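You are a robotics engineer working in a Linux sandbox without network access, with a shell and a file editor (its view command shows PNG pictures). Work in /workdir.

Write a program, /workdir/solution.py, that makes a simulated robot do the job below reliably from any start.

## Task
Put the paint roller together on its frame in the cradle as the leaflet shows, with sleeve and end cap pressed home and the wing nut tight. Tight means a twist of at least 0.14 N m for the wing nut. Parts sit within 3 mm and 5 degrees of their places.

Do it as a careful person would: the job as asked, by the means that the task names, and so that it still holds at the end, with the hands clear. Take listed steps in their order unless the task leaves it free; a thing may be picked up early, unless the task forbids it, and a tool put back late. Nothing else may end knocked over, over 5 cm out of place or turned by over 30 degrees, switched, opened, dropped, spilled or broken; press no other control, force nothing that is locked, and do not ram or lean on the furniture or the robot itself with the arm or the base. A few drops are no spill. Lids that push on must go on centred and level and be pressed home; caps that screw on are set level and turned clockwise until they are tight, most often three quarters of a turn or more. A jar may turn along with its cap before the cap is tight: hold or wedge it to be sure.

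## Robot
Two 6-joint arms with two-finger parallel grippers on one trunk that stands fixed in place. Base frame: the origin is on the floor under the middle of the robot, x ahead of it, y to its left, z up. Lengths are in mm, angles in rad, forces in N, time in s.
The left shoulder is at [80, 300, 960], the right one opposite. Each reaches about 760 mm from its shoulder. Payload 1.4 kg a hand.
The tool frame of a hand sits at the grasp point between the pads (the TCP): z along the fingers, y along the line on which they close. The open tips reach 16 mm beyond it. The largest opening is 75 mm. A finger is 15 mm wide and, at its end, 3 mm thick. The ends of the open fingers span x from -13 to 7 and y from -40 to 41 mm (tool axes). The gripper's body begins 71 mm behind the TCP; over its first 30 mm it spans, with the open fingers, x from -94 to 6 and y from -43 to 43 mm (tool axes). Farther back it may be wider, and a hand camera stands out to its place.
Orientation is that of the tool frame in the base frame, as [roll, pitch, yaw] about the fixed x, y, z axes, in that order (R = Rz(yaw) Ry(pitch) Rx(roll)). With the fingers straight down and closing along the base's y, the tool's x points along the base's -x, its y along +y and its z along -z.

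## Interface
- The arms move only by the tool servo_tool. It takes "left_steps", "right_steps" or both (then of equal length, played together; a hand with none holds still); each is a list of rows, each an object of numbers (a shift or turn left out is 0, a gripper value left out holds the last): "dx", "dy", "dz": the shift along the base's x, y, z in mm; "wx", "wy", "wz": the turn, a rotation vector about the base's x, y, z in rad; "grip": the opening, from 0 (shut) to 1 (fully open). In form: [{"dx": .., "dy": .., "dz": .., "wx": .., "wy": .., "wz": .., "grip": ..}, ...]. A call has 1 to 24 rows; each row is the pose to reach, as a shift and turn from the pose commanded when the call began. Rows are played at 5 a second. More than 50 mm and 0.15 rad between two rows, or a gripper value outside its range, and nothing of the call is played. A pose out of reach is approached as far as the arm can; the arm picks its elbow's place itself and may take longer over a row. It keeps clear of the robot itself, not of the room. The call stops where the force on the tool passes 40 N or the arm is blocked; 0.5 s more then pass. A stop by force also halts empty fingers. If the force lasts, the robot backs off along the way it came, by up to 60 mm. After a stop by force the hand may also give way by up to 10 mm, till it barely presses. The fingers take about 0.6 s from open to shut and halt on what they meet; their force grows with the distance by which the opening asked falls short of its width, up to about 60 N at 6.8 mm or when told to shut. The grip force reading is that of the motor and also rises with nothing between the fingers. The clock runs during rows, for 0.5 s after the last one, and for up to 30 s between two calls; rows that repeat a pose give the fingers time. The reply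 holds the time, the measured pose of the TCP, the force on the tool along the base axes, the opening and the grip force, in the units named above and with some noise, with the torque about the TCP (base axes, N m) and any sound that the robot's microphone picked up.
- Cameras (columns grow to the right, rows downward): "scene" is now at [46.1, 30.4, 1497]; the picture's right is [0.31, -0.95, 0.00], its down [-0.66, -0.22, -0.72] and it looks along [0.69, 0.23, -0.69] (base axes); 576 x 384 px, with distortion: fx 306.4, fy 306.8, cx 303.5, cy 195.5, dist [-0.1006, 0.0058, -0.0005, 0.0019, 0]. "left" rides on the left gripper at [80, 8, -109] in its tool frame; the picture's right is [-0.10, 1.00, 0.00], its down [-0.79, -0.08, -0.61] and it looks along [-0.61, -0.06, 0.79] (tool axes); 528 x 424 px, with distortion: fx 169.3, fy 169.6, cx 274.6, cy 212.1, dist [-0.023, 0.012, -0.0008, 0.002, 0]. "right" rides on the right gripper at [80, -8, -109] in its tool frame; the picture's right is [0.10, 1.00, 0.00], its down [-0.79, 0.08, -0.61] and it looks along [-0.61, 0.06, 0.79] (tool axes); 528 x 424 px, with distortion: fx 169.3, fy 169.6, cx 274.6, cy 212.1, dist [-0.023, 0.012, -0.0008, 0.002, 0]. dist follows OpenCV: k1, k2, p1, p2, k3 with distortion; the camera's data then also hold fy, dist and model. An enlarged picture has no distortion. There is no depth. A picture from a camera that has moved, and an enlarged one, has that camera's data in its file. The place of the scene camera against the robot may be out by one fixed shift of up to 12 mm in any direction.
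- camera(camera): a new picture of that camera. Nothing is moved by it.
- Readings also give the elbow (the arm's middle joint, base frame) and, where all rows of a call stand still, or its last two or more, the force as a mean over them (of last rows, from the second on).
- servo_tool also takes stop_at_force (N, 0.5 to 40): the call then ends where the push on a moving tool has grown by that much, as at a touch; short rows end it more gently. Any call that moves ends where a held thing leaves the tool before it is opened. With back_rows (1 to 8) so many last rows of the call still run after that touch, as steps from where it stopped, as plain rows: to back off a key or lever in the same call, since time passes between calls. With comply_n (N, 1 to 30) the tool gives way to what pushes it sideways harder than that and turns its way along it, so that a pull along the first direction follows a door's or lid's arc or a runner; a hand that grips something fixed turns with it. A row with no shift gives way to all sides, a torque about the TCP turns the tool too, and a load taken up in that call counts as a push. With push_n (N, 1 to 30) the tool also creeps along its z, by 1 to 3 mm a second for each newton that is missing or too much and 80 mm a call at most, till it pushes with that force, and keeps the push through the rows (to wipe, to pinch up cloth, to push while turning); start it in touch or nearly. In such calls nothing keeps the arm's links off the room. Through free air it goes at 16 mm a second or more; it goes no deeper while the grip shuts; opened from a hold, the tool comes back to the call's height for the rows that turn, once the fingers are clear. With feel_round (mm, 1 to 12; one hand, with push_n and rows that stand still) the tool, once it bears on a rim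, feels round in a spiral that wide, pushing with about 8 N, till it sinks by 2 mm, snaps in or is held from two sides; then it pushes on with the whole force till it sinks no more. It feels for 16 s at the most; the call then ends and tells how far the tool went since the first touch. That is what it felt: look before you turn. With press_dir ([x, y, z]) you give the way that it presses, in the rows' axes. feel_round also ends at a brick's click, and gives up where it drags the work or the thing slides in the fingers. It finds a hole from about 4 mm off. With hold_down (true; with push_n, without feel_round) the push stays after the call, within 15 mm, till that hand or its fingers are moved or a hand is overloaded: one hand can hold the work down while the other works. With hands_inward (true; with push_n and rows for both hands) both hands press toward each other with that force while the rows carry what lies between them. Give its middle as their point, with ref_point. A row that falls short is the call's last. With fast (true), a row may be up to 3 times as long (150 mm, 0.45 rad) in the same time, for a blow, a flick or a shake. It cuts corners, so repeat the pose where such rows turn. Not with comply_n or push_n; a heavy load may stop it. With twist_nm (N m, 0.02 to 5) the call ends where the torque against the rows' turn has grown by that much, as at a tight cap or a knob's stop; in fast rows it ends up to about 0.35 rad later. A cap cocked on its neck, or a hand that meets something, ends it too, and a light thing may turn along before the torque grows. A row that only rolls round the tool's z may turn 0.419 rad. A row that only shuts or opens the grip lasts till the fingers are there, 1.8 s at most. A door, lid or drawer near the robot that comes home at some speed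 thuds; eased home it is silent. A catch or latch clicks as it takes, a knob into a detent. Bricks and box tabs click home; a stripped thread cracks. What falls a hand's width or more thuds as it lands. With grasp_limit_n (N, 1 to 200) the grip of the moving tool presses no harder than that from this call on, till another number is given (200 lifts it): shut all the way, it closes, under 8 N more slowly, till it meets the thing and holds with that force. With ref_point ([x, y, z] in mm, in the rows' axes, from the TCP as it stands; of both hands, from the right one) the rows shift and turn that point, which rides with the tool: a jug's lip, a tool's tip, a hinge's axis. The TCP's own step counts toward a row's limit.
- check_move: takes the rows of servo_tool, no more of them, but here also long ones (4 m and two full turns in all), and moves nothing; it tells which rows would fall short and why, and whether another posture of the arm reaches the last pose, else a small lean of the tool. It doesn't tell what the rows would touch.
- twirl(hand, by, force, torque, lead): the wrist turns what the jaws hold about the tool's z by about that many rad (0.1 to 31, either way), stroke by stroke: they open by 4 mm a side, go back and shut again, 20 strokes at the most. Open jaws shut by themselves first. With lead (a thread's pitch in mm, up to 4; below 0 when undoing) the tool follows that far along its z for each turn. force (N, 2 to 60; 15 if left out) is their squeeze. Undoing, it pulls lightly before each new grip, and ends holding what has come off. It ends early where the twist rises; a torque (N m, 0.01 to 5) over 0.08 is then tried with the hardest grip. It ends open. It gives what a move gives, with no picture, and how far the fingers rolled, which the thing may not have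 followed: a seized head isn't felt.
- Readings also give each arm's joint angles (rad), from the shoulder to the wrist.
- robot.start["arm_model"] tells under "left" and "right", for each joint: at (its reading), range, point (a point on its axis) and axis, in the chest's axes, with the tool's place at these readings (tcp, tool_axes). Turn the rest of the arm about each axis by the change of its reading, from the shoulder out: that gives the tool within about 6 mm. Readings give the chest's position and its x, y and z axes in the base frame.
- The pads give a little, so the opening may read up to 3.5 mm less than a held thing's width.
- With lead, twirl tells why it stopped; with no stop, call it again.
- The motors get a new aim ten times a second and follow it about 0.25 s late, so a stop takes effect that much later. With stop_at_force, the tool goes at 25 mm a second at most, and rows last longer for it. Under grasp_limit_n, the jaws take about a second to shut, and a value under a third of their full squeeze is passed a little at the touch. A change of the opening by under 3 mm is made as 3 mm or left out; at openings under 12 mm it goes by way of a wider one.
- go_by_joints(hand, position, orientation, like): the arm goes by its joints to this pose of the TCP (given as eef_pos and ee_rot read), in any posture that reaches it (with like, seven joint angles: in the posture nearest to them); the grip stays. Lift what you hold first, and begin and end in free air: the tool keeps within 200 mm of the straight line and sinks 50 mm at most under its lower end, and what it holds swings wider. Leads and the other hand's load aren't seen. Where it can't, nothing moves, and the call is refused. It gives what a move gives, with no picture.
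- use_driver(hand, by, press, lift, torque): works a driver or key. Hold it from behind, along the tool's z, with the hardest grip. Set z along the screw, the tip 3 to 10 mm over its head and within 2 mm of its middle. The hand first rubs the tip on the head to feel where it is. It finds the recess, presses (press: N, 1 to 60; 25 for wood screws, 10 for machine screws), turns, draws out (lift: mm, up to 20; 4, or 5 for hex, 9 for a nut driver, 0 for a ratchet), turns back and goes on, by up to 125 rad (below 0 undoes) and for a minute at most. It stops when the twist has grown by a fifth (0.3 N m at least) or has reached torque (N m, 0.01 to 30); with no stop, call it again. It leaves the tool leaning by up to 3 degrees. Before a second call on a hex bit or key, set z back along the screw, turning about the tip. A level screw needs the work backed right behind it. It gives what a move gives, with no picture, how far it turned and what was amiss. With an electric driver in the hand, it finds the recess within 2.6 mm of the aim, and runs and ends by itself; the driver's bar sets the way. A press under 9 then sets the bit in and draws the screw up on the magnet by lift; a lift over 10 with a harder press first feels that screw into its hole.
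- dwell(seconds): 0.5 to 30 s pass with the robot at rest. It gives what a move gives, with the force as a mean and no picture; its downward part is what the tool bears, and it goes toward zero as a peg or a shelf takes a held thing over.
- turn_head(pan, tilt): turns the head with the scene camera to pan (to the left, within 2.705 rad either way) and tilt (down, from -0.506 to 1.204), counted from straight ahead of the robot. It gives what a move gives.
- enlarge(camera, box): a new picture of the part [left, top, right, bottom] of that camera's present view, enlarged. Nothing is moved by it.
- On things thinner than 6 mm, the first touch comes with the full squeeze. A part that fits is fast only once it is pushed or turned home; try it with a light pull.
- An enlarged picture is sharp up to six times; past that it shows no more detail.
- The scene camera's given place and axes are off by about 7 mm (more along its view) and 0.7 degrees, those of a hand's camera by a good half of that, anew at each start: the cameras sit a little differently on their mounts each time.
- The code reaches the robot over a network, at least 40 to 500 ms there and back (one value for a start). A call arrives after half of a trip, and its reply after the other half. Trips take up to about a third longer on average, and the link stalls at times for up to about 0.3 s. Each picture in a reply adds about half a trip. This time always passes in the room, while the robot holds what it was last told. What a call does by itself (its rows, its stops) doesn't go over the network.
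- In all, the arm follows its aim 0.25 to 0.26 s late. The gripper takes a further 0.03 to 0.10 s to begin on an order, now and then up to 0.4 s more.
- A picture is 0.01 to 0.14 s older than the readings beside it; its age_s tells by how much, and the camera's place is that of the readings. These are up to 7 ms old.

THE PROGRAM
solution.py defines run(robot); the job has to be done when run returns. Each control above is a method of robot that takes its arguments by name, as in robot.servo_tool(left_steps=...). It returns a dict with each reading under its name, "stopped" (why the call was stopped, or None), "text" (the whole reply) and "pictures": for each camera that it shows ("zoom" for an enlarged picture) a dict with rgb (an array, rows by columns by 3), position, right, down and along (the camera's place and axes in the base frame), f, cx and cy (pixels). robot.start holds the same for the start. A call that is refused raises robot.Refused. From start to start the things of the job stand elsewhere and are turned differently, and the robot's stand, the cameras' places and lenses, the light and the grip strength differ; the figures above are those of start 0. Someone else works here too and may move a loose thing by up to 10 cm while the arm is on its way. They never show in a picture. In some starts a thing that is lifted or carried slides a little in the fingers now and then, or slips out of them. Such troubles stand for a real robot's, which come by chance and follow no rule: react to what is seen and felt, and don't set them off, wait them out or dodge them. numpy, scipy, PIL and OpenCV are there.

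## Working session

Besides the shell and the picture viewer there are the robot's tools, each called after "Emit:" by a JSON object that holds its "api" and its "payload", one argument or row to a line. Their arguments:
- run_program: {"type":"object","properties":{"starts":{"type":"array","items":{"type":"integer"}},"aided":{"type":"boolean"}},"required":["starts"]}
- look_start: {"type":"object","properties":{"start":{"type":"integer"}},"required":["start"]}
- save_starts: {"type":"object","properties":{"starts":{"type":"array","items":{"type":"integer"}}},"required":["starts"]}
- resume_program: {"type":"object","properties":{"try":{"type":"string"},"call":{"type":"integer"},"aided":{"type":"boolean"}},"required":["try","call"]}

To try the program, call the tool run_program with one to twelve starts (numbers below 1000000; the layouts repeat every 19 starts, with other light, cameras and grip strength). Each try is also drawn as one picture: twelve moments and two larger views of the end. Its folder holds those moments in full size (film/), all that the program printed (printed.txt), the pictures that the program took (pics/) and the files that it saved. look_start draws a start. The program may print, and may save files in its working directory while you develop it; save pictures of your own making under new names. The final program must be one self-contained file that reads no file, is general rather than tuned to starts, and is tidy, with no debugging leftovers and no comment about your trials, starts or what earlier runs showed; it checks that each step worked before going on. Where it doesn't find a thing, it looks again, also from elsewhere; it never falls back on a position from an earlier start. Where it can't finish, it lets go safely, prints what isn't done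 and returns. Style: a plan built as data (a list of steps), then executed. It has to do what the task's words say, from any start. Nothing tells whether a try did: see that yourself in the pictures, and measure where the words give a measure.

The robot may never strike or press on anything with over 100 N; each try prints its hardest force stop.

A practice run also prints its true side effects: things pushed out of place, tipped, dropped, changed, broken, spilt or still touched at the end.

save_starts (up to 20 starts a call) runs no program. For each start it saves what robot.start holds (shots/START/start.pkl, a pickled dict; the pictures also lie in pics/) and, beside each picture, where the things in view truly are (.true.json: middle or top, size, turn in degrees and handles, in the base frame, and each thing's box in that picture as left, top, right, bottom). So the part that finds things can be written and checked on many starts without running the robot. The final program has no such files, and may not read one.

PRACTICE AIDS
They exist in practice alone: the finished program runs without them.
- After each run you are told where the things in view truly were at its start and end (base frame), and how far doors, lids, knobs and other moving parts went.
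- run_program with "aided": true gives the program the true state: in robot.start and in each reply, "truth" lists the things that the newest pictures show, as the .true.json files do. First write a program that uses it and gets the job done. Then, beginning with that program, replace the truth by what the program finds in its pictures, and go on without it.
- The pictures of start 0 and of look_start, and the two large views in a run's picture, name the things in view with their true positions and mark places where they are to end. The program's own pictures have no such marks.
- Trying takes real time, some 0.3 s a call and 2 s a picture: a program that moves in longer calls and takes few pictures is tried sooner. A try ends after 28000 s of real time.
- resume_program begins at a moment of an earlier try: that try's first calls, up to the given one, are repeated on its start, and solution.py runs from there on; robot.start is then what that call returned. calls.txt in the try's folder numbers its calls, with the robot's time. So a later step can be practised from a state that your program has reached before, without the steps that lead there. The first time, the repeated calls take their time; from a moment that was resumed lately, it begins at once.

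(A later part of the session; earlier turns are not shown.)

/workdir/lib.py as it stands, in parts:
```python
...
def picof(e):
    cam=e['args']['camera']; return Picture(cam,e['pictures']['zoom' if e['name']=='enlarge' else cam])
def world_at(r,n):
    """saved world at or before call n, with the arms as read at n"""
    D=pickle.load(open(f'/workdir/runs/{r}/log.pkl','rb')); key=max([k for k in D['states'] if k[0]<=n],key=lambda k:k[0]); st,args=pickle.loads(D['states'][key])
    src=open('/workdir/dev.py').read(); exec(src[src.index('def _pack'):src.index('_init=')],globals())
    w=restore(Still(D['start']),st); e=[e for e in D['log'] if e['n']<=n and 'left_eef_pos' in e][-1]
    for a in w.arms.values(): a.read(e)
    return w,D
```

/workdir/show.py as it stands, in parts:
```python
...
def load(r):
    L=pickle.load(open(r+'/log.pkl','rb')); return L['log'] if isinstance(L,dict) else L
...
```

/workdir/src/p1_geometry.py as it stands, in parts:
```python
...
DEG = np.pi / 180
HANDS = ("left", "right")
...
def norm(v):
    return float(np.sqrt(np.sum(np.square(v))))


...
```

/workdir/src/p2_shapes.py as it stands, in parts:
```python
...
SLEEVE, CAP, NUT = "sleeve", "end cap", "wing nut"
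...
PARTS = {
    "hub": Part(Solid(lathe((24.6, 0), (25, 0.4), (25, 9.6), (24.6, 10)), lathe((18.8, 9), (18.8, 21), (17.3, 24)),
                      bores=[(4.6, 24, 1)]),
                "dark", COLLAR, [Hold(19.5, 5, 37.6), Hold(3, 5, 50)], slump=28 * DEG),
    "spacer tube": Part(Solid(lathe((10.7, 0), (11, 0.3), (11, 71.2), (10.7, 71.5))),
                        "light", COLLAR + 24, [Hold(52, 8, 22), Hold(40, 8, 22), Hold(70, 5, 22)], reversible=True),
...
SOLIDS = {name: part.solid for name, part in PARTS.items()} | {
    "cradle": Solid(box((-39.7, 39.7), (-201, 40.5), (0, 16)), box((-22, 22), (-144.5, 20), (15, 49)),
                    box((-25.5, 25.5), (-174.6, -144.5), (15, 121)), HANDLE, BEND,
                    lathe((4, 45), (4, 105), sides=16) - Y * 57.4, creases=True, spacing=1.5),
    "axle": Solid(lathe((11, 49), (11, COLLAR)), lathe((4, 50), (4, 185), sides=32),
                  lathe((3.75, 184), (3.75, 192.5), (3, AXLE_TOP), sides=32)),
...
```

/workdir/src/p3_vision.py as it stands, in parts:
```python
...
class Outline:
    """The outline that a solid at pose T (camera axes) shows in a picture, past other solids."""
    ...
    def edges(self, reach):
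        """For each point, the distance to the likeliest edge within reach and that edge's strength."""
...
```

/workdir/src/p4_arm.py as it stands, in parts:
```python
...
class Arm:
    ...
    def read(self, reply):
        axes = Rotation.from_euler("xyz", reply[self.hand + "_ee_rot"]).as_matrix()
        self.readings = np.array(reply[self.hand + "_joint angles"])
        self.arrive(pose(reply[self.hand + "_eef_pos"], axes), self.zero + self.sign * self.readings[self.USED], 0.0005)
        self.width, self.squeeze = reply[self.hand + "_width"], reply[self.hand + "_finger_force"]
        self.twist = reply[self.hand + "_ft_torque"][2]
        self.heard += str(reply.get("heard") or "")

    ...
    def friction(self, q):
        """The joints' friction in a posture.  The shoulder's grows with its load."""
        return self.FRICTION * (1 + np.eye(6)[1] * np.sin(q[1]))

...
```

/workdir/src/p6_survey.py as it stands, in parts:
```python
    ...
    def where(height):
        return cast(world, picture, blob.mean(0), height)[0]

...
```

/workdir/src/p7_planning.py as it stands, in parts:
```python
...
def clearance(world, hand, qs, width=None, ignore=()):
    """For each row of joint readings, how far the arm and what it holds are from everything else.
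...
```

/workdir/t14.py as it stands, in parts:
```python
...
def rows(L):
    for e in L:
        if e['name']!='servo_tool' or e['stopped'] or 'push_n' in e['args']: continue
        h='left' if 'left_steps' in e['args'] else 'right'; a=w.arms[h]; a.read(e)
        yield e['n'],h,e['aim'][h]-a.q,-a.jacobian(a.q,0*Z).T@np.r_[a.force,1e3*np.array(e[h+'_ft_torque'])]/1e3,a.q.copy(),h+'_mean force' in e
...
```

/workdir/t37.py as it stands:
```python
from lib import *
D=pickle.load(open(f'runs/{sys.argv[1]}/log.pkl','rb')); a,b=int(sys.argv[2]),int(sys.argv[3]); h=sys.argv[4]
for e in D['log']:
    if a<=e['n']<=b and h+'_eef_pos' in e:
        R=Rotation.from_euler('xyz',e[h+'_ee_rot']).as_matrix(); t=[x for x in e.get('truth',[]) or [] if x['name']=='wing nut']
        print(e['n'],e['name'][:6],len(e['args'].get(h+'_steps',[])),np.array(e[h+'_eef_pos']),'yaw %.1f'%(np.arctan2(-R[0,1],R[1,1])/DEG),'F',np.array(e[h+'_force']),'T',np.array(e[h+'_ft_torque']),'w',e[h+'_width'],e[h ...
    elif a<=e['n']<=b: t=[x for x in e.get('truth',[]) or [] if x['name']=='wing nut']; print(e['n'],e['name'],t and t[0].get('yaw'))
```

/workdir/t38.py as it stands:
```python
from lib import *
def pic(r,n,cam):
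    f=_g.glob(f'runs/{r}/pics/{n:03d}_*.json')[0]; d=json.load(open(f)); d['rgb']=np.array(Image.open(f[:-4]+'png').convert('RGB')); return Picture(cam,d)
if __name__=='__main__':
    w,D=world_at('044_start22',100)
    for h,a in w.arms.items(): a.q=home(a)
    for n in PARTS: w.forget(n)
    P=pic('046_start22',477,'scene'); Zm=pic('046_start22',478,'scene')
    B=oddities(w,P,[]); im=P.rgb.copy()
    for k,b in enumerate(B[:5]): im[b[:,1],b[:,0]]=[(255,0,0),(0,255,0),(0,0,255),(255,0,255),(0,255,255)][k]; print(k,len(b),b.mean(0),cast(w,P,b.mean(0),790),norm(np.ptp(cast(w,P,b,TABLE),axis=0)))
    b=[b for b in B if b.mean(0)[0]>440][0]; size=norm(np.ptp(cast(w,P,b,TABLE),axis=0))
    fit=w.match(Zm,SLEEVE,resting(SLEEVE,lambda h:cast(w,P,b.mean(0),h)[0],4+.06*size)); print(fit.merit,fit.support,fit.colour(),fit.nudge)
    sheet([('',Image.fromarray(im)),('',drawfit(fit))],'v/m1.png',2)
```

View /workdir/v/m1.png

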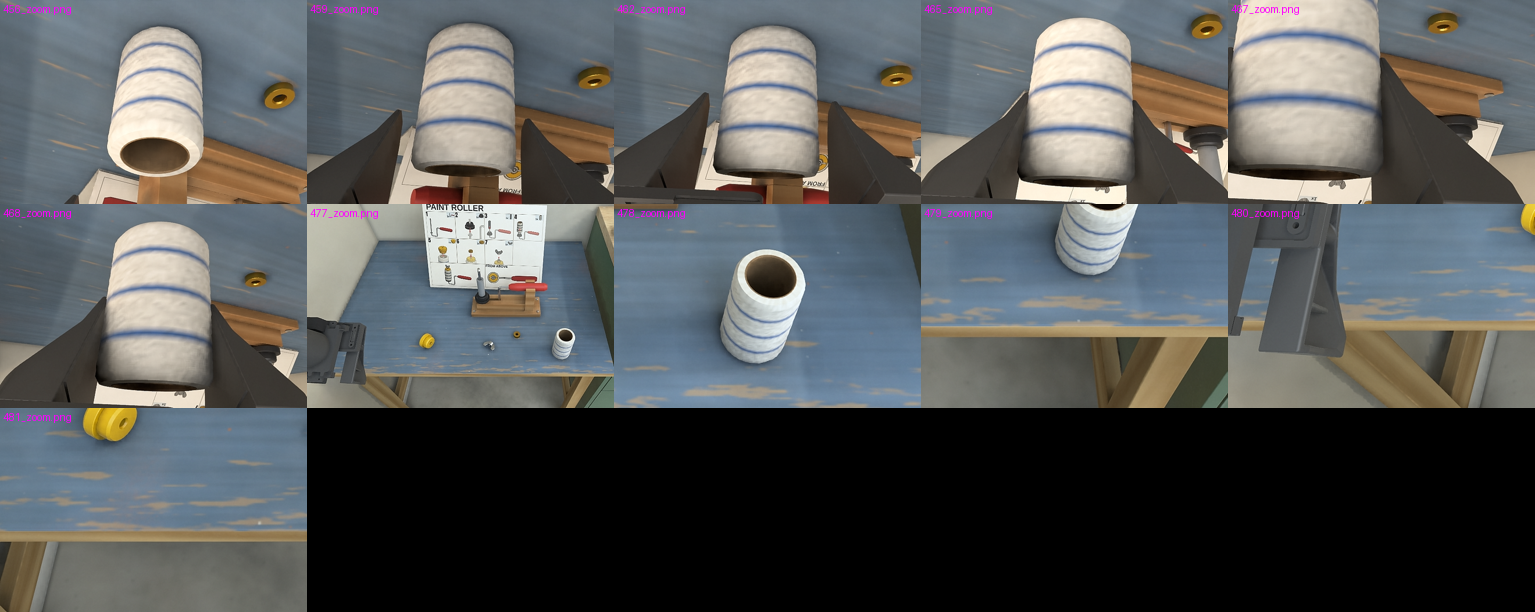

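```bash
cd /workdir && sed -i 's/_g\.glob/glob.glob/; s/^from lib import \*/from lib import *\nimport glob/' t38.py && python3 t38.py
```

```text
0 1846 [481.66 260.5 ] [[ 450.68 -161.83  790.  ]] 141.12632626987576
1 713 [224.42 257.78] [[453.69 257.27 790.  ]] 80.01308187491922
2 172 [393.47 245.8 ] [[477.99 -18.03 790.  ]] 37.383168200932005
3 174 [343.39 264.76] [[441.68  63.27 790.  ]] 46.306474617744335
4 351 [467.81 306.75] [[ 369.35 -130.96  790.  ]] 87.06037871700538
0.6693141242526256 0.6818581415663688 light [-5.94  3.06  0.14 -0.01  0.   -0.  ]
```

View /workdir/v/m1.png

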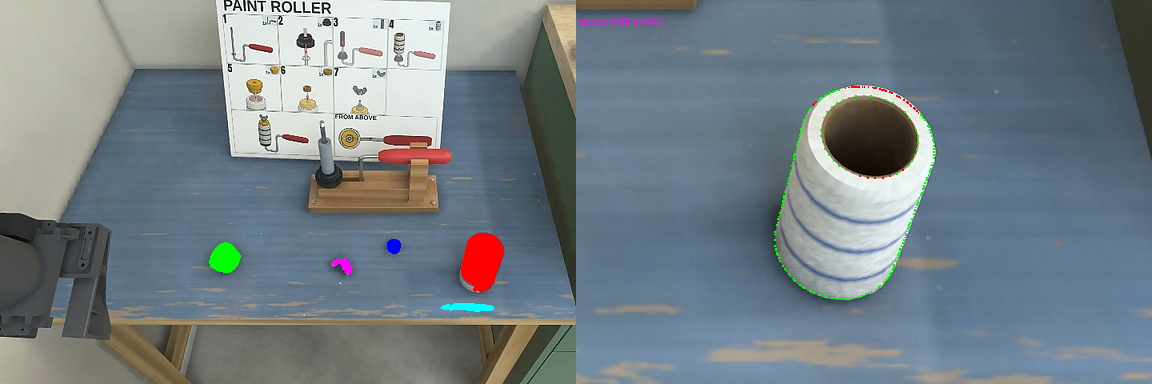

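```bash
cd /workdir && cat > t39.py <<'EOF'
from lib import *
import glob,collections
name=sys.argv[1]; rows=collections.defaultdict(list); mer=collections.defaultdict(list)
for r in sorted(glob.glob('runs/046_*'))[:12]:
    try: L=load(r)
    except FileNotFoundError: continue
    for e in L:
        for f in e.get('fits',[]):
            if f['name']==name and f['merit']>0.35:
                P=picof(e); o=Outline(P,SOLIDS[name],f['T'],[],most=400)
                if len(o)<50: continue
                g,s=o.edges(3); d=norm(f['T'][:3,3]); mm=g*d/P.f[0]; cam='scene' if P.camera=='scene' else 'hand'
                mer[cam,e['tag'].split()[0] if e['tag'] else ''].append(f['merit'])
                keep=(s>.6)&(np.linalg.norm(o.pixels[:,None]-f['px'],axis=2).min(1)<3)
                for p,m in zip(o.points[keep],mm[keep]):
                    z=min(p[2],PARTS[name].height-p[2]) if PARTS[name].reversible else p[2]
                    rows[cam,round(np.hypot(*p[:2]),0),round(z) if z<6 or name!=SLEEVE else 50].append(m)
    del L
for k in sorted(rows):
    if len(rows[k])>100: print(k,len(rows[k]),np.percentile(rows[k],[10,50,90]))
for k in sorted(mer): print(k,len(mer[k]),np.percentile(mer[k],[5,25,50,95]))
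EOF
python3 t39.py sleeve
```

```text
('hand', np.float64(20.0), 0) 14553 [-0.61 -0.04  0.49]
('hand', np.float64(25.0), 0) 42154 [-0.38 -0.01  0.39]
('hand', np.float64(26.0), 1) 1956 [-0.02  0.4   0.88]
('hand', np.float64(26.0), 2) 10217 [-0.    0.28  0.79]
('hand', np.float64(27.0), 3) 4683 [-0.11  0.18  0.61]
('hand', np.float64(28.0), 4) 2299 [-0.23  0.06  0.5 ]
('hand', np.float64(28.0), 5) 38286 [-0.46 -0.07  0.29]
('hand', np.float64(28.0), 50) 105092 [-0.31  0.    0.28]
('scene', np.float64(20.0), 0) 2569 [-0.59  0.05  0.87]
('scene', np.float64(25.0), 0) 2668 [-1.73 -0.07  0.46]
('scene', np.float64(26.0), 2) 1676 [0.08 0.42 0.83]
('scene', np.float64(27.0), 3) 183 [-0.28  0.28  0.6 ]
('scene', np.float64(28.0), 5) 8746 [-0.37  0.05  0.4 ]
('scene', np.float64(28.0), 50) 13705 [-0.22  0.09  0.32]
('hand', 'mount') 41 [0.65 0.7  0.76 0.85]
('hand', 'nudge_down') 8 [0.64 0.64 0.71 0.73]
('hand', 'pick') 134 [0.58 0.63 0.71 0.83]
('hand', 'press') 236 [0.56 0.68 0.75 0.85]
('hand', 'set_down') 18 [0.59 0.65 0.72 0.8 ]
('hand', 'thread') 531 [0.53 0.64 0.71 0.83]
('hand', 'tighten') 272 [0.62 0.76 0.8  0.87]
('hand', 'try_cap') 132 [0.75 0.79 0.82 0.86]
('scene', 'inspect') 40 [0.79 0.82 0.83 0.88]
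('scene', 'mount') 40 [0.66 0.75 0.8  0.87]
('scene', 'press') 20 [0.68 0.7  0.74 0.85]
('scene', 'survey') 125 [0.71 0.79 0.84 0.95]
```

```bash
cd /workdir && python3 t37.py 046_start20 266 349 right | cut -c1-150 | awk 'NR%2==0 || NR>62' | head -70; python3 show.py runs/046_start20 '274-275,300-349' v/m1.png 5 0.55
```

```text
267 servo_ 4 [432.1 108.3 907.4] yaw 49.4 F [-3.3 -3.4 -1.3] T [-0.02  0.02 -0.02] w 43.2 20.8 72.0
269 enlarge 72.0
271 enlarge 72.0
273 enlarge 72.0
275 servo_ 3 [434.5 112.4 896.5] yaw 49.8 F [-3.7 -3.7 -1.8] T [ 0.01 -0.04 -0.08] w 43.2 23.4 72.0
277 servo_ 3 [431.4 112.8 900.7] yaw 51.5 F [-1.6 -1.2 -1.1] T [-0.04 -0.01 -0.04] w 43.2 22.8 72.0
279 servo_ 3 [432.3 113.4 903.2] yaw 53.1 F [-4.1 -3.4 -1.4] T [ 0.01 -0.02 -0.06] w 43.2 22.7 72.0
281 servo_ 3 [437.5 118.3 914.1] yaw 54.0 F [-4.  -3.7 -0.6] T [-0.02 -0.02 -0.07] w 43.2 23.0 72.0
283 enlarge 72.0
285 servo_ 3 [435.4 116.2 917.5] yaw 54.6 F [-2.9 -4.  -0.7] T [-0.01 -0.05 -0.03] w 43.2 23.3 72.0
287 servo_ 3 [436.3 115.9 919. ] yaw 55.3 F [-3.2 -2.8 -1.5] T [ 0.04 -0.01 -0.05] w 43.2 23.5 72.0
289 servo_ 3 [433.9 114.  914.2] yaw 55.9 F [-1.1 -2.4 -0.5] T [-0.01 -0.02 -0.03] w 43.2 22.8 72.0
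291 servo_ 3 [433.7 113.8 913.8] yaw 56.4 F [-3.2 -2.6 -1.1] T [-0.03  0.01 -0.06] w 43.2 23.0 72.0
293 enlarge 72.0
295 servo_ 3 [434.8 115.4 918.5] yaw 57.1 F [-4.  -5.  -1.7] T [-0.01 -0.03 -0.04] w 42.9 23.3 72.0
297 servo_ 3 [440.8 121.  932.4] yaw 58.0 F [-4.5 -3.4 -1.8] T [-0.01  0.   -0.04] w 42.9 23.5 72.0
299 servo_ 3 [441.8 121.4 944.5] yaw 58.6 F [-4.5 -3.6 -1.3] T [ 0.04 -0.02 -0.05] w 42.9 22.9 72.0
301 servo_ 3 [442.6 123.7 954.4] yaw 59.2 F [1.9 1.2 1. ] T [-0.01  0.03 -0.05] w 42.9 22.5 72.0
303 enlarge 72.0
305 servo_ 3 [442.1 122.8 963.5] yaw 59.7 F [-3.8 -3.5 -1.4] T [-0.04  0.03 -0.02] w 42.9 23.0 72.0
307 servo_ 3 [439.8 120.8 960.3] yaw 60.5 F [-0.4  0.6 -0.3] T [-0.07  0.03 -0.03] w 42.9 23.2 72.0
309 servo_ 3 [439.  120.6 958.9] yaw 61.2 F [-2.5 -1.4 -1.3] T [ 0.   -0.05 -0.06] w 42.9 23.0 72.0
311 servo_ 3 [436.3 119.7 954.1] yaw 61.7 F [-2.7 -1.4 -1.6] T [ 0.    0.01 -0.04] w 42.9 23.2 72.0
313 enlarge 72.0
315 servo_ 3 [438.2 122.4 959.9] yaw 62.5 F [-3.9 -4.6 -1.5] T [ 0.06 -0.04 -0.04] w 42.9 22.5 72.0
317 servo_ 3 [442.6 127.  977.7] yaw 63.1 F [-4.2 -4.  -2.1] T [-0.01 -0.02 -0.05] w 42.9 23.1 72.0
319 servo_ 3 [442.2 126.7 975.5] yaw 63.5 F [-4.2 -2.6 -2.5] T [-0.01  0.04 -0.06] w 42.9 22.6 72.0
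321 servo_ 3 [439.9 124.9 966.4] yaw 63.7 F [-0.8  0.6 -0.1] T [-0.04 -0.01 -0.07] w 42.9 22.7 72.0
323 enlarge 72.0
325 servo_ 3 [439.8 125.7 969.2] yaw 64.1 F [-3.7 -2.9 -1. ] T [ 0.02 -0.04  0.  ] w 42.9 23.1 72.0
327 servo_ 3 [442.  128.2 978.2] yaw 64.9 F [-4.8 -2.7 -1.2] T [ 0.02 -0.01 -0.04] w 42.9 23.2 72.0
328 servo_ 3 [443.9 130.7 986. ] yaw 65.3 F [-3.5 -3.4 -0.6] T [-0.06 -0.04 -0.04] w 42.9 23.1 72.0
329 servo_ 3 [443.2 129.6 993.5] yaw 65.5 F [-3.4 -3.6 -1.4] T [ 0.    0.06 -0.04] w 42.9 22.6 72.0
330 servo_ 3 [ 445.3  131.8 1002. ] yaw 65.9 F [-3.7 -3.9 -1.1] T [ 0.   -0.03 -0.02] w 42.9 22.7 72.0
331 servo_ 3 [ 445.5  131.5 1003.6] yaw 66.2 F [-2.3 -1.3 -1.9] T [-0.03 -0.01 -0.04] w 42.9 23.3 72.0
332 servo_ 3 [440.9 126.6 979.5] yaw 66.2 F [-1.7 -2.  -1.8] T [ 0.03  0.04 -0.04] w 42.9 22.3 72.0
333 enlarge 72.0
334 enlarge 72.0
335 servo_ 3 [438.  124.1 972.3] yaw 66.4 F [-3.2 -2.9 -0.6] T [-0.01 -0.03 -0.03] w 42.9 22.7 72.0
336 servo_ 3 [435.6 123.1 963.9] yaw 66.7 F [-1.9 -1.4  0.1] T [ 0.01 -0.02 -0.04] w 42.9 23.2 72.0
337 servo_ 3 [426.  114.7 934.3] yaw 66.4 F [-0.8 -0.2  0.9] T [-0.02  0.01 -0.03] w 42.9 22.4 72.0
338 servo_ 4 [413.2 102.2 884. ] yaw 65.4 F [ 2.3  2.5 -1. ] T [-0.06 -0.01 -0.06] w 42.9 23.1 72.0
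339 servo_ 4 [416.7 106.2 881.9] yaw 67.4 F [2.4 0.7 5.9] T [ 0.03 -0.04  0.  ] w 42.9 22.3 72.0
340 servo_ 3 [414.4 103.  877.2] yaw 69.1 F [-0.9 -0.8  4.2] T [ 0.02 -0.09 -0.01] w 42.9 22.5 72.0
341 servo_ 3 [417.3 106.8 888.3] yaw 71.0 F [ 0.4 -0.9 10.7] T [-0.01 -0.11 -0.02] w 42.9 23.1 72.0
342 servo_ 3 [409.7 100.4 880.5] yaw 71.6 F [1.1 1.6 9.5] T [-0.06 -0.08 -0.04] w 42.9 22.6 72.0
343 servo_ 3 [409.3  99.5 881.4] yaw 73.6 F [-2.  -2.   4.9] T [ 0.03 -0.07 -0.04] w 42.9 22.9 72.0
344 servo_ 3 [402.8  95.  881. ] yaw 75.2 F [-1.6 -1.1  8.2] T [-0.07 -0.06 -0.03] w 42.9 23.3 72.0
345 servo_ 3 [392.9  94.5 877.3] yaw 76.2 F [-2.3 -2.2 11.1] T [ 0.08 -0.28 -0.01] w 42.9 22.5 72.0
346 servo_ 3 [384.9  98.6 874.6] yaw 77.5 F [-3.2 -2.1  9.3] T [ 0.17 -0.28  0.01] w 42.9 23.1 72.0
347 servo_ 3 [381.3  94.8 851.6] yaw 77.9 F [0.6 0.5 6. ] T [ 0.04 -0.42  0.04] w 67.9 0.0 72.0
348 enlarge 72.0
349 enlarge 72.0
```

View /workdir/v/m1.png

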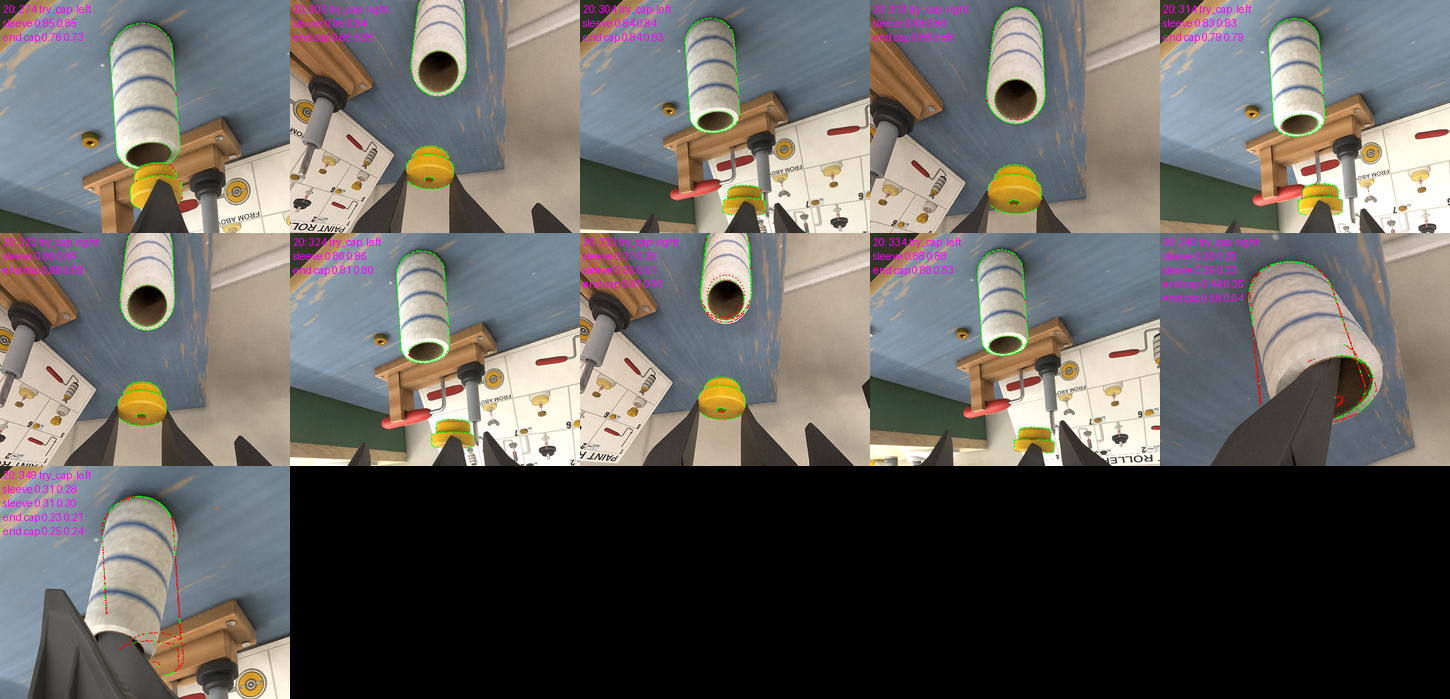

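```bash
cd /workdir && cat t24.py; python3 t24.py 046_start20 266 347 right | cut -c1-200 | head -60
```

```text
from lib import *
run,a,b,hand=sys.argv[1],int(sys.argv[2]),int(sys.argv[3]),sys.argv[4]
w,D=world_at(run,a); arm=w.arms[hand]
def Q(e): arm.read(e); return arm.q.copy()
prev=None; paim=None
for e in D['log']:
    if 'left_eef_pos' not in e: continue
    if e['n']>b: break
    q=Q(e)
    if e['n']>=a and e['name']=='servo_tool' and hand+'_steps' in e['args']:
        rows=e['args'][hand+'_steps']; S=arm.tool(paim)
        A=[arm.solve(pose(S[:3,3]+[r['dx'],r['dy'],r['dz']],rot([r['wx'],r['wy'],r['wz']])@S[:3,:3])) for r in rows]
        print(e['n'],len(rows),'kick',((A[0]-prev)*1e3).round(0),'end',((A[-1]-prev)*1e3).round(1),'moved',((q-prev)*1e3).round(1))
    prev=q
    if e['name']=='servo_tool': paim=e['aim'][hand]
print(q/DEG)
266 13 kick [ 26.   6. -36.  31.   1.   1.] end [ 510.4   57.1 -482.6  427.1   18.4   14.4] moved [ 500.9   44.6 -477.8  410.9    0.2    3. ]
267 4 kick [  8.  44. -24. -29.  11.   7.] end [ 13.6  93.2 -41.5 -56.   20.3  15. ] moved [  0.5  84.5 -44.2 -35.4  -0.4  -0.8]
272 4 kick [  7. -11.  35. -38.   6.  12.] end [ 11.7 -24.1  82.4 -78.   15.4  18.4] moved [  0.3   0.5  57.6 -68.9  -1.2   0.2]
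275 3 kick [ -0.   0.  35.   0. -35.  36.] end [-0.4  0.4  5.7  0.3 -4.3  4.3] moved [ -4.6   0.8  -8.4  -0.8 -18.7  -1.5]
276 3 kick [ -0.  -0.  40.  -0. -26.  24.] end [-0.   0.   6.8  0.  -2.5  0.3] moved [ -1.8  -0.2 -17.5   4.9 -15.5  -4.9]
277 3 kick [ -0.   0.  -0.  63. -19. -25.] end [-0.   0.  -0.  10.8 -0.9 -2.6] moved [ -0.3  -0.7   0.7  20.6 -12.5 -14.3]
278 3 kick [ -0.  -0.  43.   0.  -0. -35.] end [-0.   0.   6.8  0.  -0.  -5.8] moved [ -0.    1.1  -4.4   2.1  -2.  -19.4]
279 3 kick [  0.  -0.  46.   0.   0. -21.] end [ 0.   0.   6.9  0.  -0.  -2.5] moved [  0.4  -0.3  -5.1   3.6  -3.2 -10.3]
280 3 kick [ 0.  0. 49.  0. 29.  0.] end [ 0.   0.   6.9 -0.   0.9  0. ] moved [ -0.1   0.2 -15.6   0.6  -2.4  -5.2]
281 3 kick [ 0. -0. 52. -0. 31. -0.] end [-0.   0.   6.9 -0.   0.7 -0. ] moved [ -1.2  -0.9 -15.1  -0.5  -3.3  -7.5]
282 3 kick [ 0.  0. -0. 63. 34. 27.] end [-0.   0.  -0.  10.8  0.9  0.6] moved [  0.2   1.1 -18.6  31.4  -1.4  -2. ]
285 3 kick [-0.  0. 51.  0. 38. -0.] end [-0.   0.4  5.1  0.   1.1 -0.3] moved [-0.4  0.  -1.5  0.9 -2.6 -9.4]
286 3 kick [-0.  0. 53.  0. 38. -0.] end [0.  0.  6.9 0.  1.2 0. ] moved [-1.5 -0.3 -3.4  2.5 -1.8 -5.2]
287 3 kick [ 0.  0. 53.  0. 36.  0.] end [0.  0.  7.  0.  0.7 0. ] moved [-2.4 -0.4 -0.3 -0.8 -9.3 -8.4]
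288 3 kick [ 0. -0. 53.  0. 37.  0.] end [ 0.   0.   7.  -0.   0.8 -0. ] moved [-0.   0.8 10.1  2.2 -3.9 -6.1]
289 3 kick [ 0.  0. 53.  0. 38. -0.] end [-0.  -0.   6.9 -0.   1.3 -0. ] moved [-0.4  0.1  2.1 -0.2 -2.6 -4.3]
290 3 kick [ 0.  0. 53.  0. 39.  0.] end [0.  0.  6.9 0.  1.4 0. ] moved [-0.1 -0.2 -0.  -0.4 -2.5 -4.2]
291 3 kick [-0.  0. 53.  0. 39. -0.] end [ 0.   0.   6.9  0.   1.5 -0. ] moved [-0.6  0.5  0.6  0.8 -1.8 -3.1]
292 3 kick [ 0. -0. 53.  0. 39. -0.] end [ 0.   0.   6.9 -0.   1.5 -0. ] moved [ -0.2  -0.6 -10.4   4.8  -2.4  -5.8]
295 3 kick [ 0.  0. 52.  1. 39. -0.] end [ 0.   0.3  5.8  0.5  0.9 -0.1] moved [ 0.1  0.1 -3.6  0.7 -2.7 -4.8]
296 3 kick [-0.  0. 53. -0. 39.  0.] end [ 0.  -0.   6.9 -0.   1.5 -0. ] moved [ -0.2   0.8 -21.2   3.2  -2.4  -5.3]
297 3 kick [ 0.  0. 53.  0. 38. -0.] end [ 0.  -0.   7.   0.   1.2 -0. ] moved [ -1.1   3.9 -29.3   6.5  -3.3  -9. ]
298 3 kick [ 0.  0. -0. 61. 42. 34.] end [-0.   0.  -0.  10.8  2.2  2. ] moved [ -0.8   1.8 -30.3  34.7  -2.5  -3.5]
299 3 kick [ 0.  0. 54.  0. 37.  0.] end [ 0.   0.   7.1  0.   0.8 -0. ] moved [ -0.5  -0.2 -17.1   3.6  -2.5  -6.1]
300 3 kick [-0.  0. 54.  0. -0. -0.] end [-0.   0.   7.1  0.  -0.   0. ] moved [  0.3   4.4 -21.9   5.5  -5.9  -3.1]
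301 3 kick [ 0. -0.  0. 58. 42. 32.] end [ 0.   0.  -0.  10.8  2.4  1.4] moved [ -0.7   4.3 -28.6  26.1  -2.7  -3.2]
302 3 kick [ 0.  0. 54. -0. 37.  0.] end [-0.   0.   7.2  0.   0.9 -0. ] moved [  0.   -2.4 -11.2   0.4  -3.7  -4.4]
305 3 kick [15.  0. -1. 56. 58.  0.] end [ 1.7  0.5 -1.3 11.1  6.8  0.2] moved [ -0.2   3.7 -27.1  34.2   1.7  -7.1]
306 3 kick [-0.  0. 54.  0. -0.  0.] end [0.  0.  7.3 0.  0.  0. ] moved [-0.   0.4 10.6 -0.8 -6.6 -5.3]
307 3 kick [-0. -0. 54.  0. -0. -0.] end [ 0.  -0.   7.3 -0.  -0.   0. ] moved [-2.2  0.5 -4.9 10.2 -5.5 -5. ]
308 3 kick [ 0. -0. 54. -0.  0.  0.] end [ 0.   0.   7.4 -0.  -0.   0. ] moved [-1.8 -0.1  0.9  0.2 -5.3 -5.5]
309 3 kick [-0. -0. 54.  0. -0. -0.] end [ 0.  -0.   7.4 -0.  -0.   0. ] moved [-0.1  0.   3.9 -1.  -6.1 -4.6]
310 3 kick [ 0. -0. 54.  0. 37.  0.] end [ 0.   0.   7.3  0.   0.8 -0. ] moved [-0.2  0.7 10.5  0.4 -7.4 -2.6]
311 3 kick [-0.  0. 54.  0. 38. -0.] end [-0.   0.   7.3  0.   1.3 -0. ] moved [ 0.4  0.8  1.8  1.1 -1.6 -3.6]
312 3 kick [ 0.  0. 54.  0. 39.  0.] end [ 0.  -0.   7.3 -0.   1.5  0. ] moved [-0.8  0.   3.6 -1.  -6.7 -4.7]
315 3 kick [ 0.  1. 53. -1. 40. -0.] end [ 0.2  1.1  5.8 -0.5  1.3 -0.1] moved [ -0.1   9.2 -38.3  12.4  -2.5  -5.1]
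316 3 kick [-0.  0. 54.  0. 39. -0.] end [ 0.   0.   7.3  0.   1.4 -0. ] moved [ -0.1   5.6 -38.1  14.2  -2.1  -4.3]
317 3 kick [ 0.  0. 54.  0. 38. -0.] end [ 0.   0.   7.4  0.   1.2 -0. ] moved [ -0.2   4.5 -36.8  12.1  -1.1  -4.4]
318 3 kick [ 0.  0. 55. -0. 37. -0.] end [ 0.   0.   7.4 -0.   1.  -0. ] moved [ -0.2  -0.4 -11.2   2.8  -3.1  -2.5]
319 3 kick [ 0. -0. 55.  0. 37.  0.] end [ 0.  -0.   7.4  0.   1.   0. ] moved [-0.8  2.  15.8 -2.8 -2.9 -3.1]
320 3 kick [ 0.  0. 54. -0. 38. -0.] end [ 0.   0.   7.4  0.   1.1 -0. ] moved [ 0.4  1.  25.8 -4.2 -0.7 -1.4]
321 3 kick [ 0.  0. 52.  0. 39. -0.] end [-0.  -0.   7.4 -0.   1.4 -0. ] moved [ 0.   1.8 -2.9  1.2 -0.9 -2.3]
322 3 kick [ 0. -0. 54. -0. 39.  0.] end [-0.  -0.   7.4 -0.   1.4 -0. ] moved [ 0.4  0.1 -0.1  1.9  0.5 -2.6]
325 3 kick [ 0.  1. 53. -1. 38.  0.] end [ 0.2  1.1  6.  -0.6  0.4  0.1] moved [ -0.9   0.5 -10.3   4.3  -7.   -1.8]
326 3 kick [ 0.  0. 54.  0. 39.  0.] end [-0.   0.   7.4  0.   1.3 -0. ] moved [-0.3 -0.9  0.3  0.2 -3.7 -6.5]
327 3 kick [ 0.  0. 54.  0. 39. -0.] end [ 0.  -0.   7.4 -0.   1.4 -0. ] moved [ -0.2   7.6 -40.7  13.   -2.9  -5.6]
328 3 kick [ 0.  0. 55.  0. 38.  0.] end [0.  0.  7.5 0.  1.2 0. ] moved [ -0.1   7.1 -36.4  10.1  -3.3  -4.5]
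329 3 kick [18. -0.  0. 53. 69.  0.] end [ 2.5  0.  -0.  10.7  9.7 -0. ] moved [ -0.1   7.6 -45.   35.6   0.1  -5.1]
330 3 kick [-0. -0. 55. -0. 37.  0.] end [0.  0.  7.6 0.  1.  0. ] moved [ -2.    9.  -41.8  11.5  -8.5  -4.9]
331 3 kick [20.  0. -0. 51. 70.  0.] end [ 2.6  0.  -0.  10.7 10.   0. ] moved [ -0.1  45.7 -99.2  61.6   0.   -6.2]
332 3 kick [22.  0. 50. 49. 70. -0.] end [ 2.7  0.  49.9 10.7 10.1  0. ] moved [ 0.2 34.4  4.4 34.7  1.  -6.4]
335 3 kick [ 0. -3. 52. -3. -1.  1.] end [ 0.4 -3.3 45.5 -3.3 -0.7  0.6] moved [ 0.3 12.7 -5.1 21.  -2.  -3.8]
336 3 kick [-0.  0. 56. -0. -0. -0.] end [-0.  -0.  50.6 -0.  -0.  -0. ] moved [ -0.7  50.7 -74.8  53.6  -9.6  -3.3]
337 3 kick [  0.  -0. 125.  -0.  38.  -0.] end [  0.   -0.  125.4  -0.    1.2   0. ] moved [ 0.6 43.8  8.5 48.3 -3.5 -3.3]
338 4 kick [ -0.   2. 117. -39.  21.   2.] end [ -0.    5.7 116.9  -1.5   1.1  -0. ] moved [-0.1 67.6 48.8 28.2 -2.2 -2.9]
339 4 kick [  0. -14.  68. -48.   2. -21.] end [ -0.    0.6  68.  -10.4  -0.   -9.4] moved [ -2.   32.3 -53.    7.6 -16.9 -30. ]
340 3 kick [  0.  -0. 121. -66.   0. -58.] end [  0.   -0.  121.   -9.6   0.  -13.6] moved [ -4.2  35.4 -53.8  45.  -18.1 -33.1]
341 3 kick [  0.   0. 175. -71.  -0. -43.] end [  0.    0.  174.8 -10.    0.   -9.7] moved [ -4.8 -18.2  -2.7 -11.1 -25.8 -23.6]
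342 3 kick [  0.  -0. 177. -78.  42. -43.] end [  0.    0.  177.5 -11.    2.3  -9.6] moved [ -4.6 -21.8  74.5  -3.2 -23.9 -16.8]
343 3 kick [  0.  31. 103. -72.  43. -63.] end [  0.    1.1 103.   -8.7   2.6 -14.6] moved [ -3.4  13.6 -30.   24.5 -16.6 -36.7]
```

```bash
cd /workdir && python3 - <<'EOF'
from lib import *
w,D=world_at('046_start20',266); arm=w.arms['right']
for e in D['log']:
    if 264<=e['n']<=280 and e['name']=='servo_tool':
        arm.read(e); w.arms['left'].read(e)
        print(e['n'],list(e['args'])[0][:5],arm.q/DEG,np.array(e['right_joint angles']),'aim-q',(e['aim']['right']-arm.q)*1e3,e['text'].splitlines()[0][:100])
print(arm.low/DEG,arm.high/DEG, w.arms['left'].q/DEG, e['left_eef_pos'])
print([e['text'] for e in D['log'] if e['n']==276][0])
print(clearance(w,'right',[arm.q],None,('sleeve',)))
EOF
```

```text
264 right [17.69 40.84 71.44 38.38 -4.33 -0.97] [ 0.31  0.71  0.    1.49  0.43  1.5  -0.02] aim-q [ -1.51 -36.63 -10.01  22.04   4.98   4.54] clock: 388.6
266 right [46.39 43.39 44.06 61.92 -4.32 -0.8 ] [ 0.81  0.76  0.    1.01  0.84  1.5  -0.01] aim-q [ 9.52 12.57 -4.79 16.23 18.2  11.46] clock: 392.3
267 right [46.41 48.24 41.53 59.89 -4.34 -0.85] [ 0.81  0.84  0.    0.96  0.81  1.5  -0.01] aim-q [ 13.1    8.68   2.68 -20.56  20.63  15.82] clock: 393.7
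268 left_ [46.43 48.31 41.39 59.89 -4.34 -0.84] [ 0.81  0.84  0.    0.96  0.81  1.5  -0.01] aim-q [ 12.81   7.39   5.11 -20.55  20.61  15.64] clock: 396.8
272 right [46.45 48.34 44.69 55.94 -4.41 -0.83] [ 0.81  0.84  0.    1.02  0.74  1.49 -0.01] aim-q [ 11.41 -24.6   24.87  -9.06  16.62  18.27] clock: 399.1
275 right [46.18 48.39 44.21 55.9  -5.48 -0.92] [ 0.81  0.84  0.    1.01  0.73  1.48 -0.02] aim-q [ 4.27 -0.41 14.04  1.13 14.31  5.86] clock: 401.6
276 right [46.08 48.38 43.2  56.18 -6.36 -1.2 ] [ 0.81  0.84  0.    0.99  0.74  1.46 -0.02] aim-q [ 1.84  0.21 24.25 -4.92 13.06  5.21] clock: 402.8
277 right [46.06 48.33 43.24 57.36 -7.08 -2.01] [ 0.81  0.84  0.    0.99  0.76  1.45 -0.04] aim-q [ 0.3   0.73 -0.71 -9.75 11.67 11.71] clock: 404.0
278 right [46.06 48.4  42.99 57.48 -7.2  -3.13] [ 0.81  0.84  0.    0.99  0.76  1.45 -0.05] aim-q [ 0.04 -1.07 11.28 -2.15  1.99 13.63] clock: 405.2
279 right [46.08 48.38 42.7  57.69 -7.38 -3.72] [ 0.81  0.84  0.    0.99  0.77  1.44 -0.07] aim-q [-0.36  0.27 12.01 -3.62  3.2   7.8 ] clock: 406.4
280 right [46.07 48.39 41.8  57.72 -7.52 -4.02] [ 0.81  0.84  0.    0.97  0.77  1.44 -0.07] aim-q [ 0.08 -0.17 22.43 -0.63  3.25  5.25] clock: 407.6
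[-148.    -87.98   11.46  -74.23  -88.   -118.01] [173.   118.02 161.21 101.77  88.   117.99] [-30.15 -30.69 123.68  33.36  -0.72   4.09] [225.2, 321.1, 1008.2]
clock: 402.8
left_eef_pos: [326.2, 151.6, 996.3]
left_ee_rot: [3.033, 0.932, 2.496]
left_force: [1.6, -0.1, 0.9]
left_ft_torque: [0.04, 0.05, -0.03]
left_width: 74.9
left_finger_force: 0.0
left_joint angles: [0.525, -0.536, 0.0, 2.398, 0.342, 1.583, -0.072]
left_elbow: [-39.0, 358.0, 1187.1]
right_eef_pos: [435.7, 115.5, 902.4]
right_ee_rot: [3.044, 0.565, -2.313]
right_force: [-1.3, -1.3, -0.1]
right_ft_torque: [0.03, 0.0, -0.04]
right_width: 43.2
right_finger_force: 23.1
right_joint angles: [0.805, 0.845, 0.0, 0.995, 0.74, 1.459, -0.021]
right_elbow: [211.1, -142.8, 1135.1]
right joints allow a turn about the tool's z of: [2.094, -2.094]
chest position: [-0.1, 0.1, 959.9]
chest axes: [[1.0, 0.0, 0.0], [0.0, 1.0, 0.0], [0.0, 0.0, 1.0]]
head pan, tilt: [0.002, 0.92]
[38.43]
```

```bash
cd /workdir && cat > t40.py <<'EOF'
from lib import *
import glob
for r in sorted(glob.glob(sys.argv[1])):
    try: w,D=world_at(r.split('/')[1],3)
    except FileNotFoundError: continue
    prev={}; seg={h:[[0,'start',[]]] for h in HANDS}
    for e in D['log']:
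        if 'left_eef_pos' not in e: continue
        for hand,arm in w.arms.items():
            arm.read(e); q=arm.q.copy()
            mine=e['name']=='servo_tool' and hand+'_steps' in e['args']
            if e['name']=='go_by_joints' or e.get('stopped'): seg[hand].append([e['n'],('sync ' + e['args']['hand'][0]) if e['name']=='go_by_joints' else 'stop',[]])
            elif mine and hand in prev:
                R=e['args'][hand+'_steps']
                if len(R)>=8 and not e['args'].get('fast') and R[-1]==R[-2] and R[0]!=R[-1] and not e['tag'].startswith('tighten'):
                    d=q-prev[hand]; res=(e['aim'][hand]-q)-(np.sign(d)*arm.friction(q)-arm.DROOP)
                    seg[hand][-1][2].append(np.where(np.abs(d)>.06,res,np.nan))
            prev[hand]=q
    for h in HANDS:
        for n,why,rows in seg[h]:
            if len(rows)>4: print(r[-2:],h[0],n,why,len(rows),np.nanmedian(rows,0).round(3)*1e3)
    del D
EOF
python3 t40.py 'runs/046_*' 2>/dev/null
```

```text
20 l 3 sync r 20 [ 1. -1. -2. -2. -0. -0.]
20 l 208 sync l 65 [-1.  1. -0. -1. -1. -0.]
20 r 3 sync r 8 [-1.  2.  0.  0. -1. -1.]
20 r 208 sync l 43 [ 0. -4. 10.  3. 15. 11.]
23 l 3 sync r 54 [ 1.  1. -0. -1. -1.  0.]
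23 r 3 sync r 27 [ 0.  2. -0. -0. -1.  1.]
24 l 3 sync r 17 [ 0.  0.  1. -2.  3. -3.]
24 l 195 sync l 24 [ 1.  1. -2.  2.  2.  2.]
24 l 802 sync l 7 [ 1.  5. -1. -1.  2.  4.]
24 r 3 sync r 12 [-2.  3. -3.  2. -0. -1.]
24 r 195 sync l 26 [  4. -11.  15.   4.   9.  10.]
24 r 802 sync l 21 [ 4. -5. 11. -9. -3. -4.]
24 r 1082 sync r 12 [ 1. -2. -0. -1.  5.  0.]
25 l 3 sync r 64 [-0.  0. -0. -0. -1.  0.]
25 r 3 sync r 23 [ 1.  0.  2. -3.  1.  3.]
26 l 3 sync r 52 [-0. -1.  1. -3. -1.  1.]
26 r 3 sync r 29 [ 1.  2. -0. -1. -1.  0.]
31 l 3 sync r 55 [-1.  1. -1.  1. -0. -1.]
31 r 3 sync r 27 [-1.  0. -1.  0.  1. -0.]
32 l 3 sync r 44 [ 1.  0.  2. -4. -0.  1.]
32 r 3 sync r 29 [-0.  1.  3. -3.  0. -1.]
33 l 3 sync r 49 [ 1.  0. -2.  1. -1. -0.]
33 r 3 sync r 30 [ 0.  2.  1. -3.  0. -0.]
35 l 3 sync r 43 [-1. -1.  2. -2. -2. -1.]
35 r 3 sync r 40 [-0.  1.  1. -0. -0.  0.]
36 l 3 sync r 47 [-1.  2. -1.  0. -2. -1.]
36 r 3 sync r 30 [-1.  1.  2. -2.  0.  0.]
37 l 3 sync r 40 [ 2. -0. -1. -0.  3.  1.]
37 r 3 sync r 39 [-1.  2. -2. -0. -2. -1.]
```

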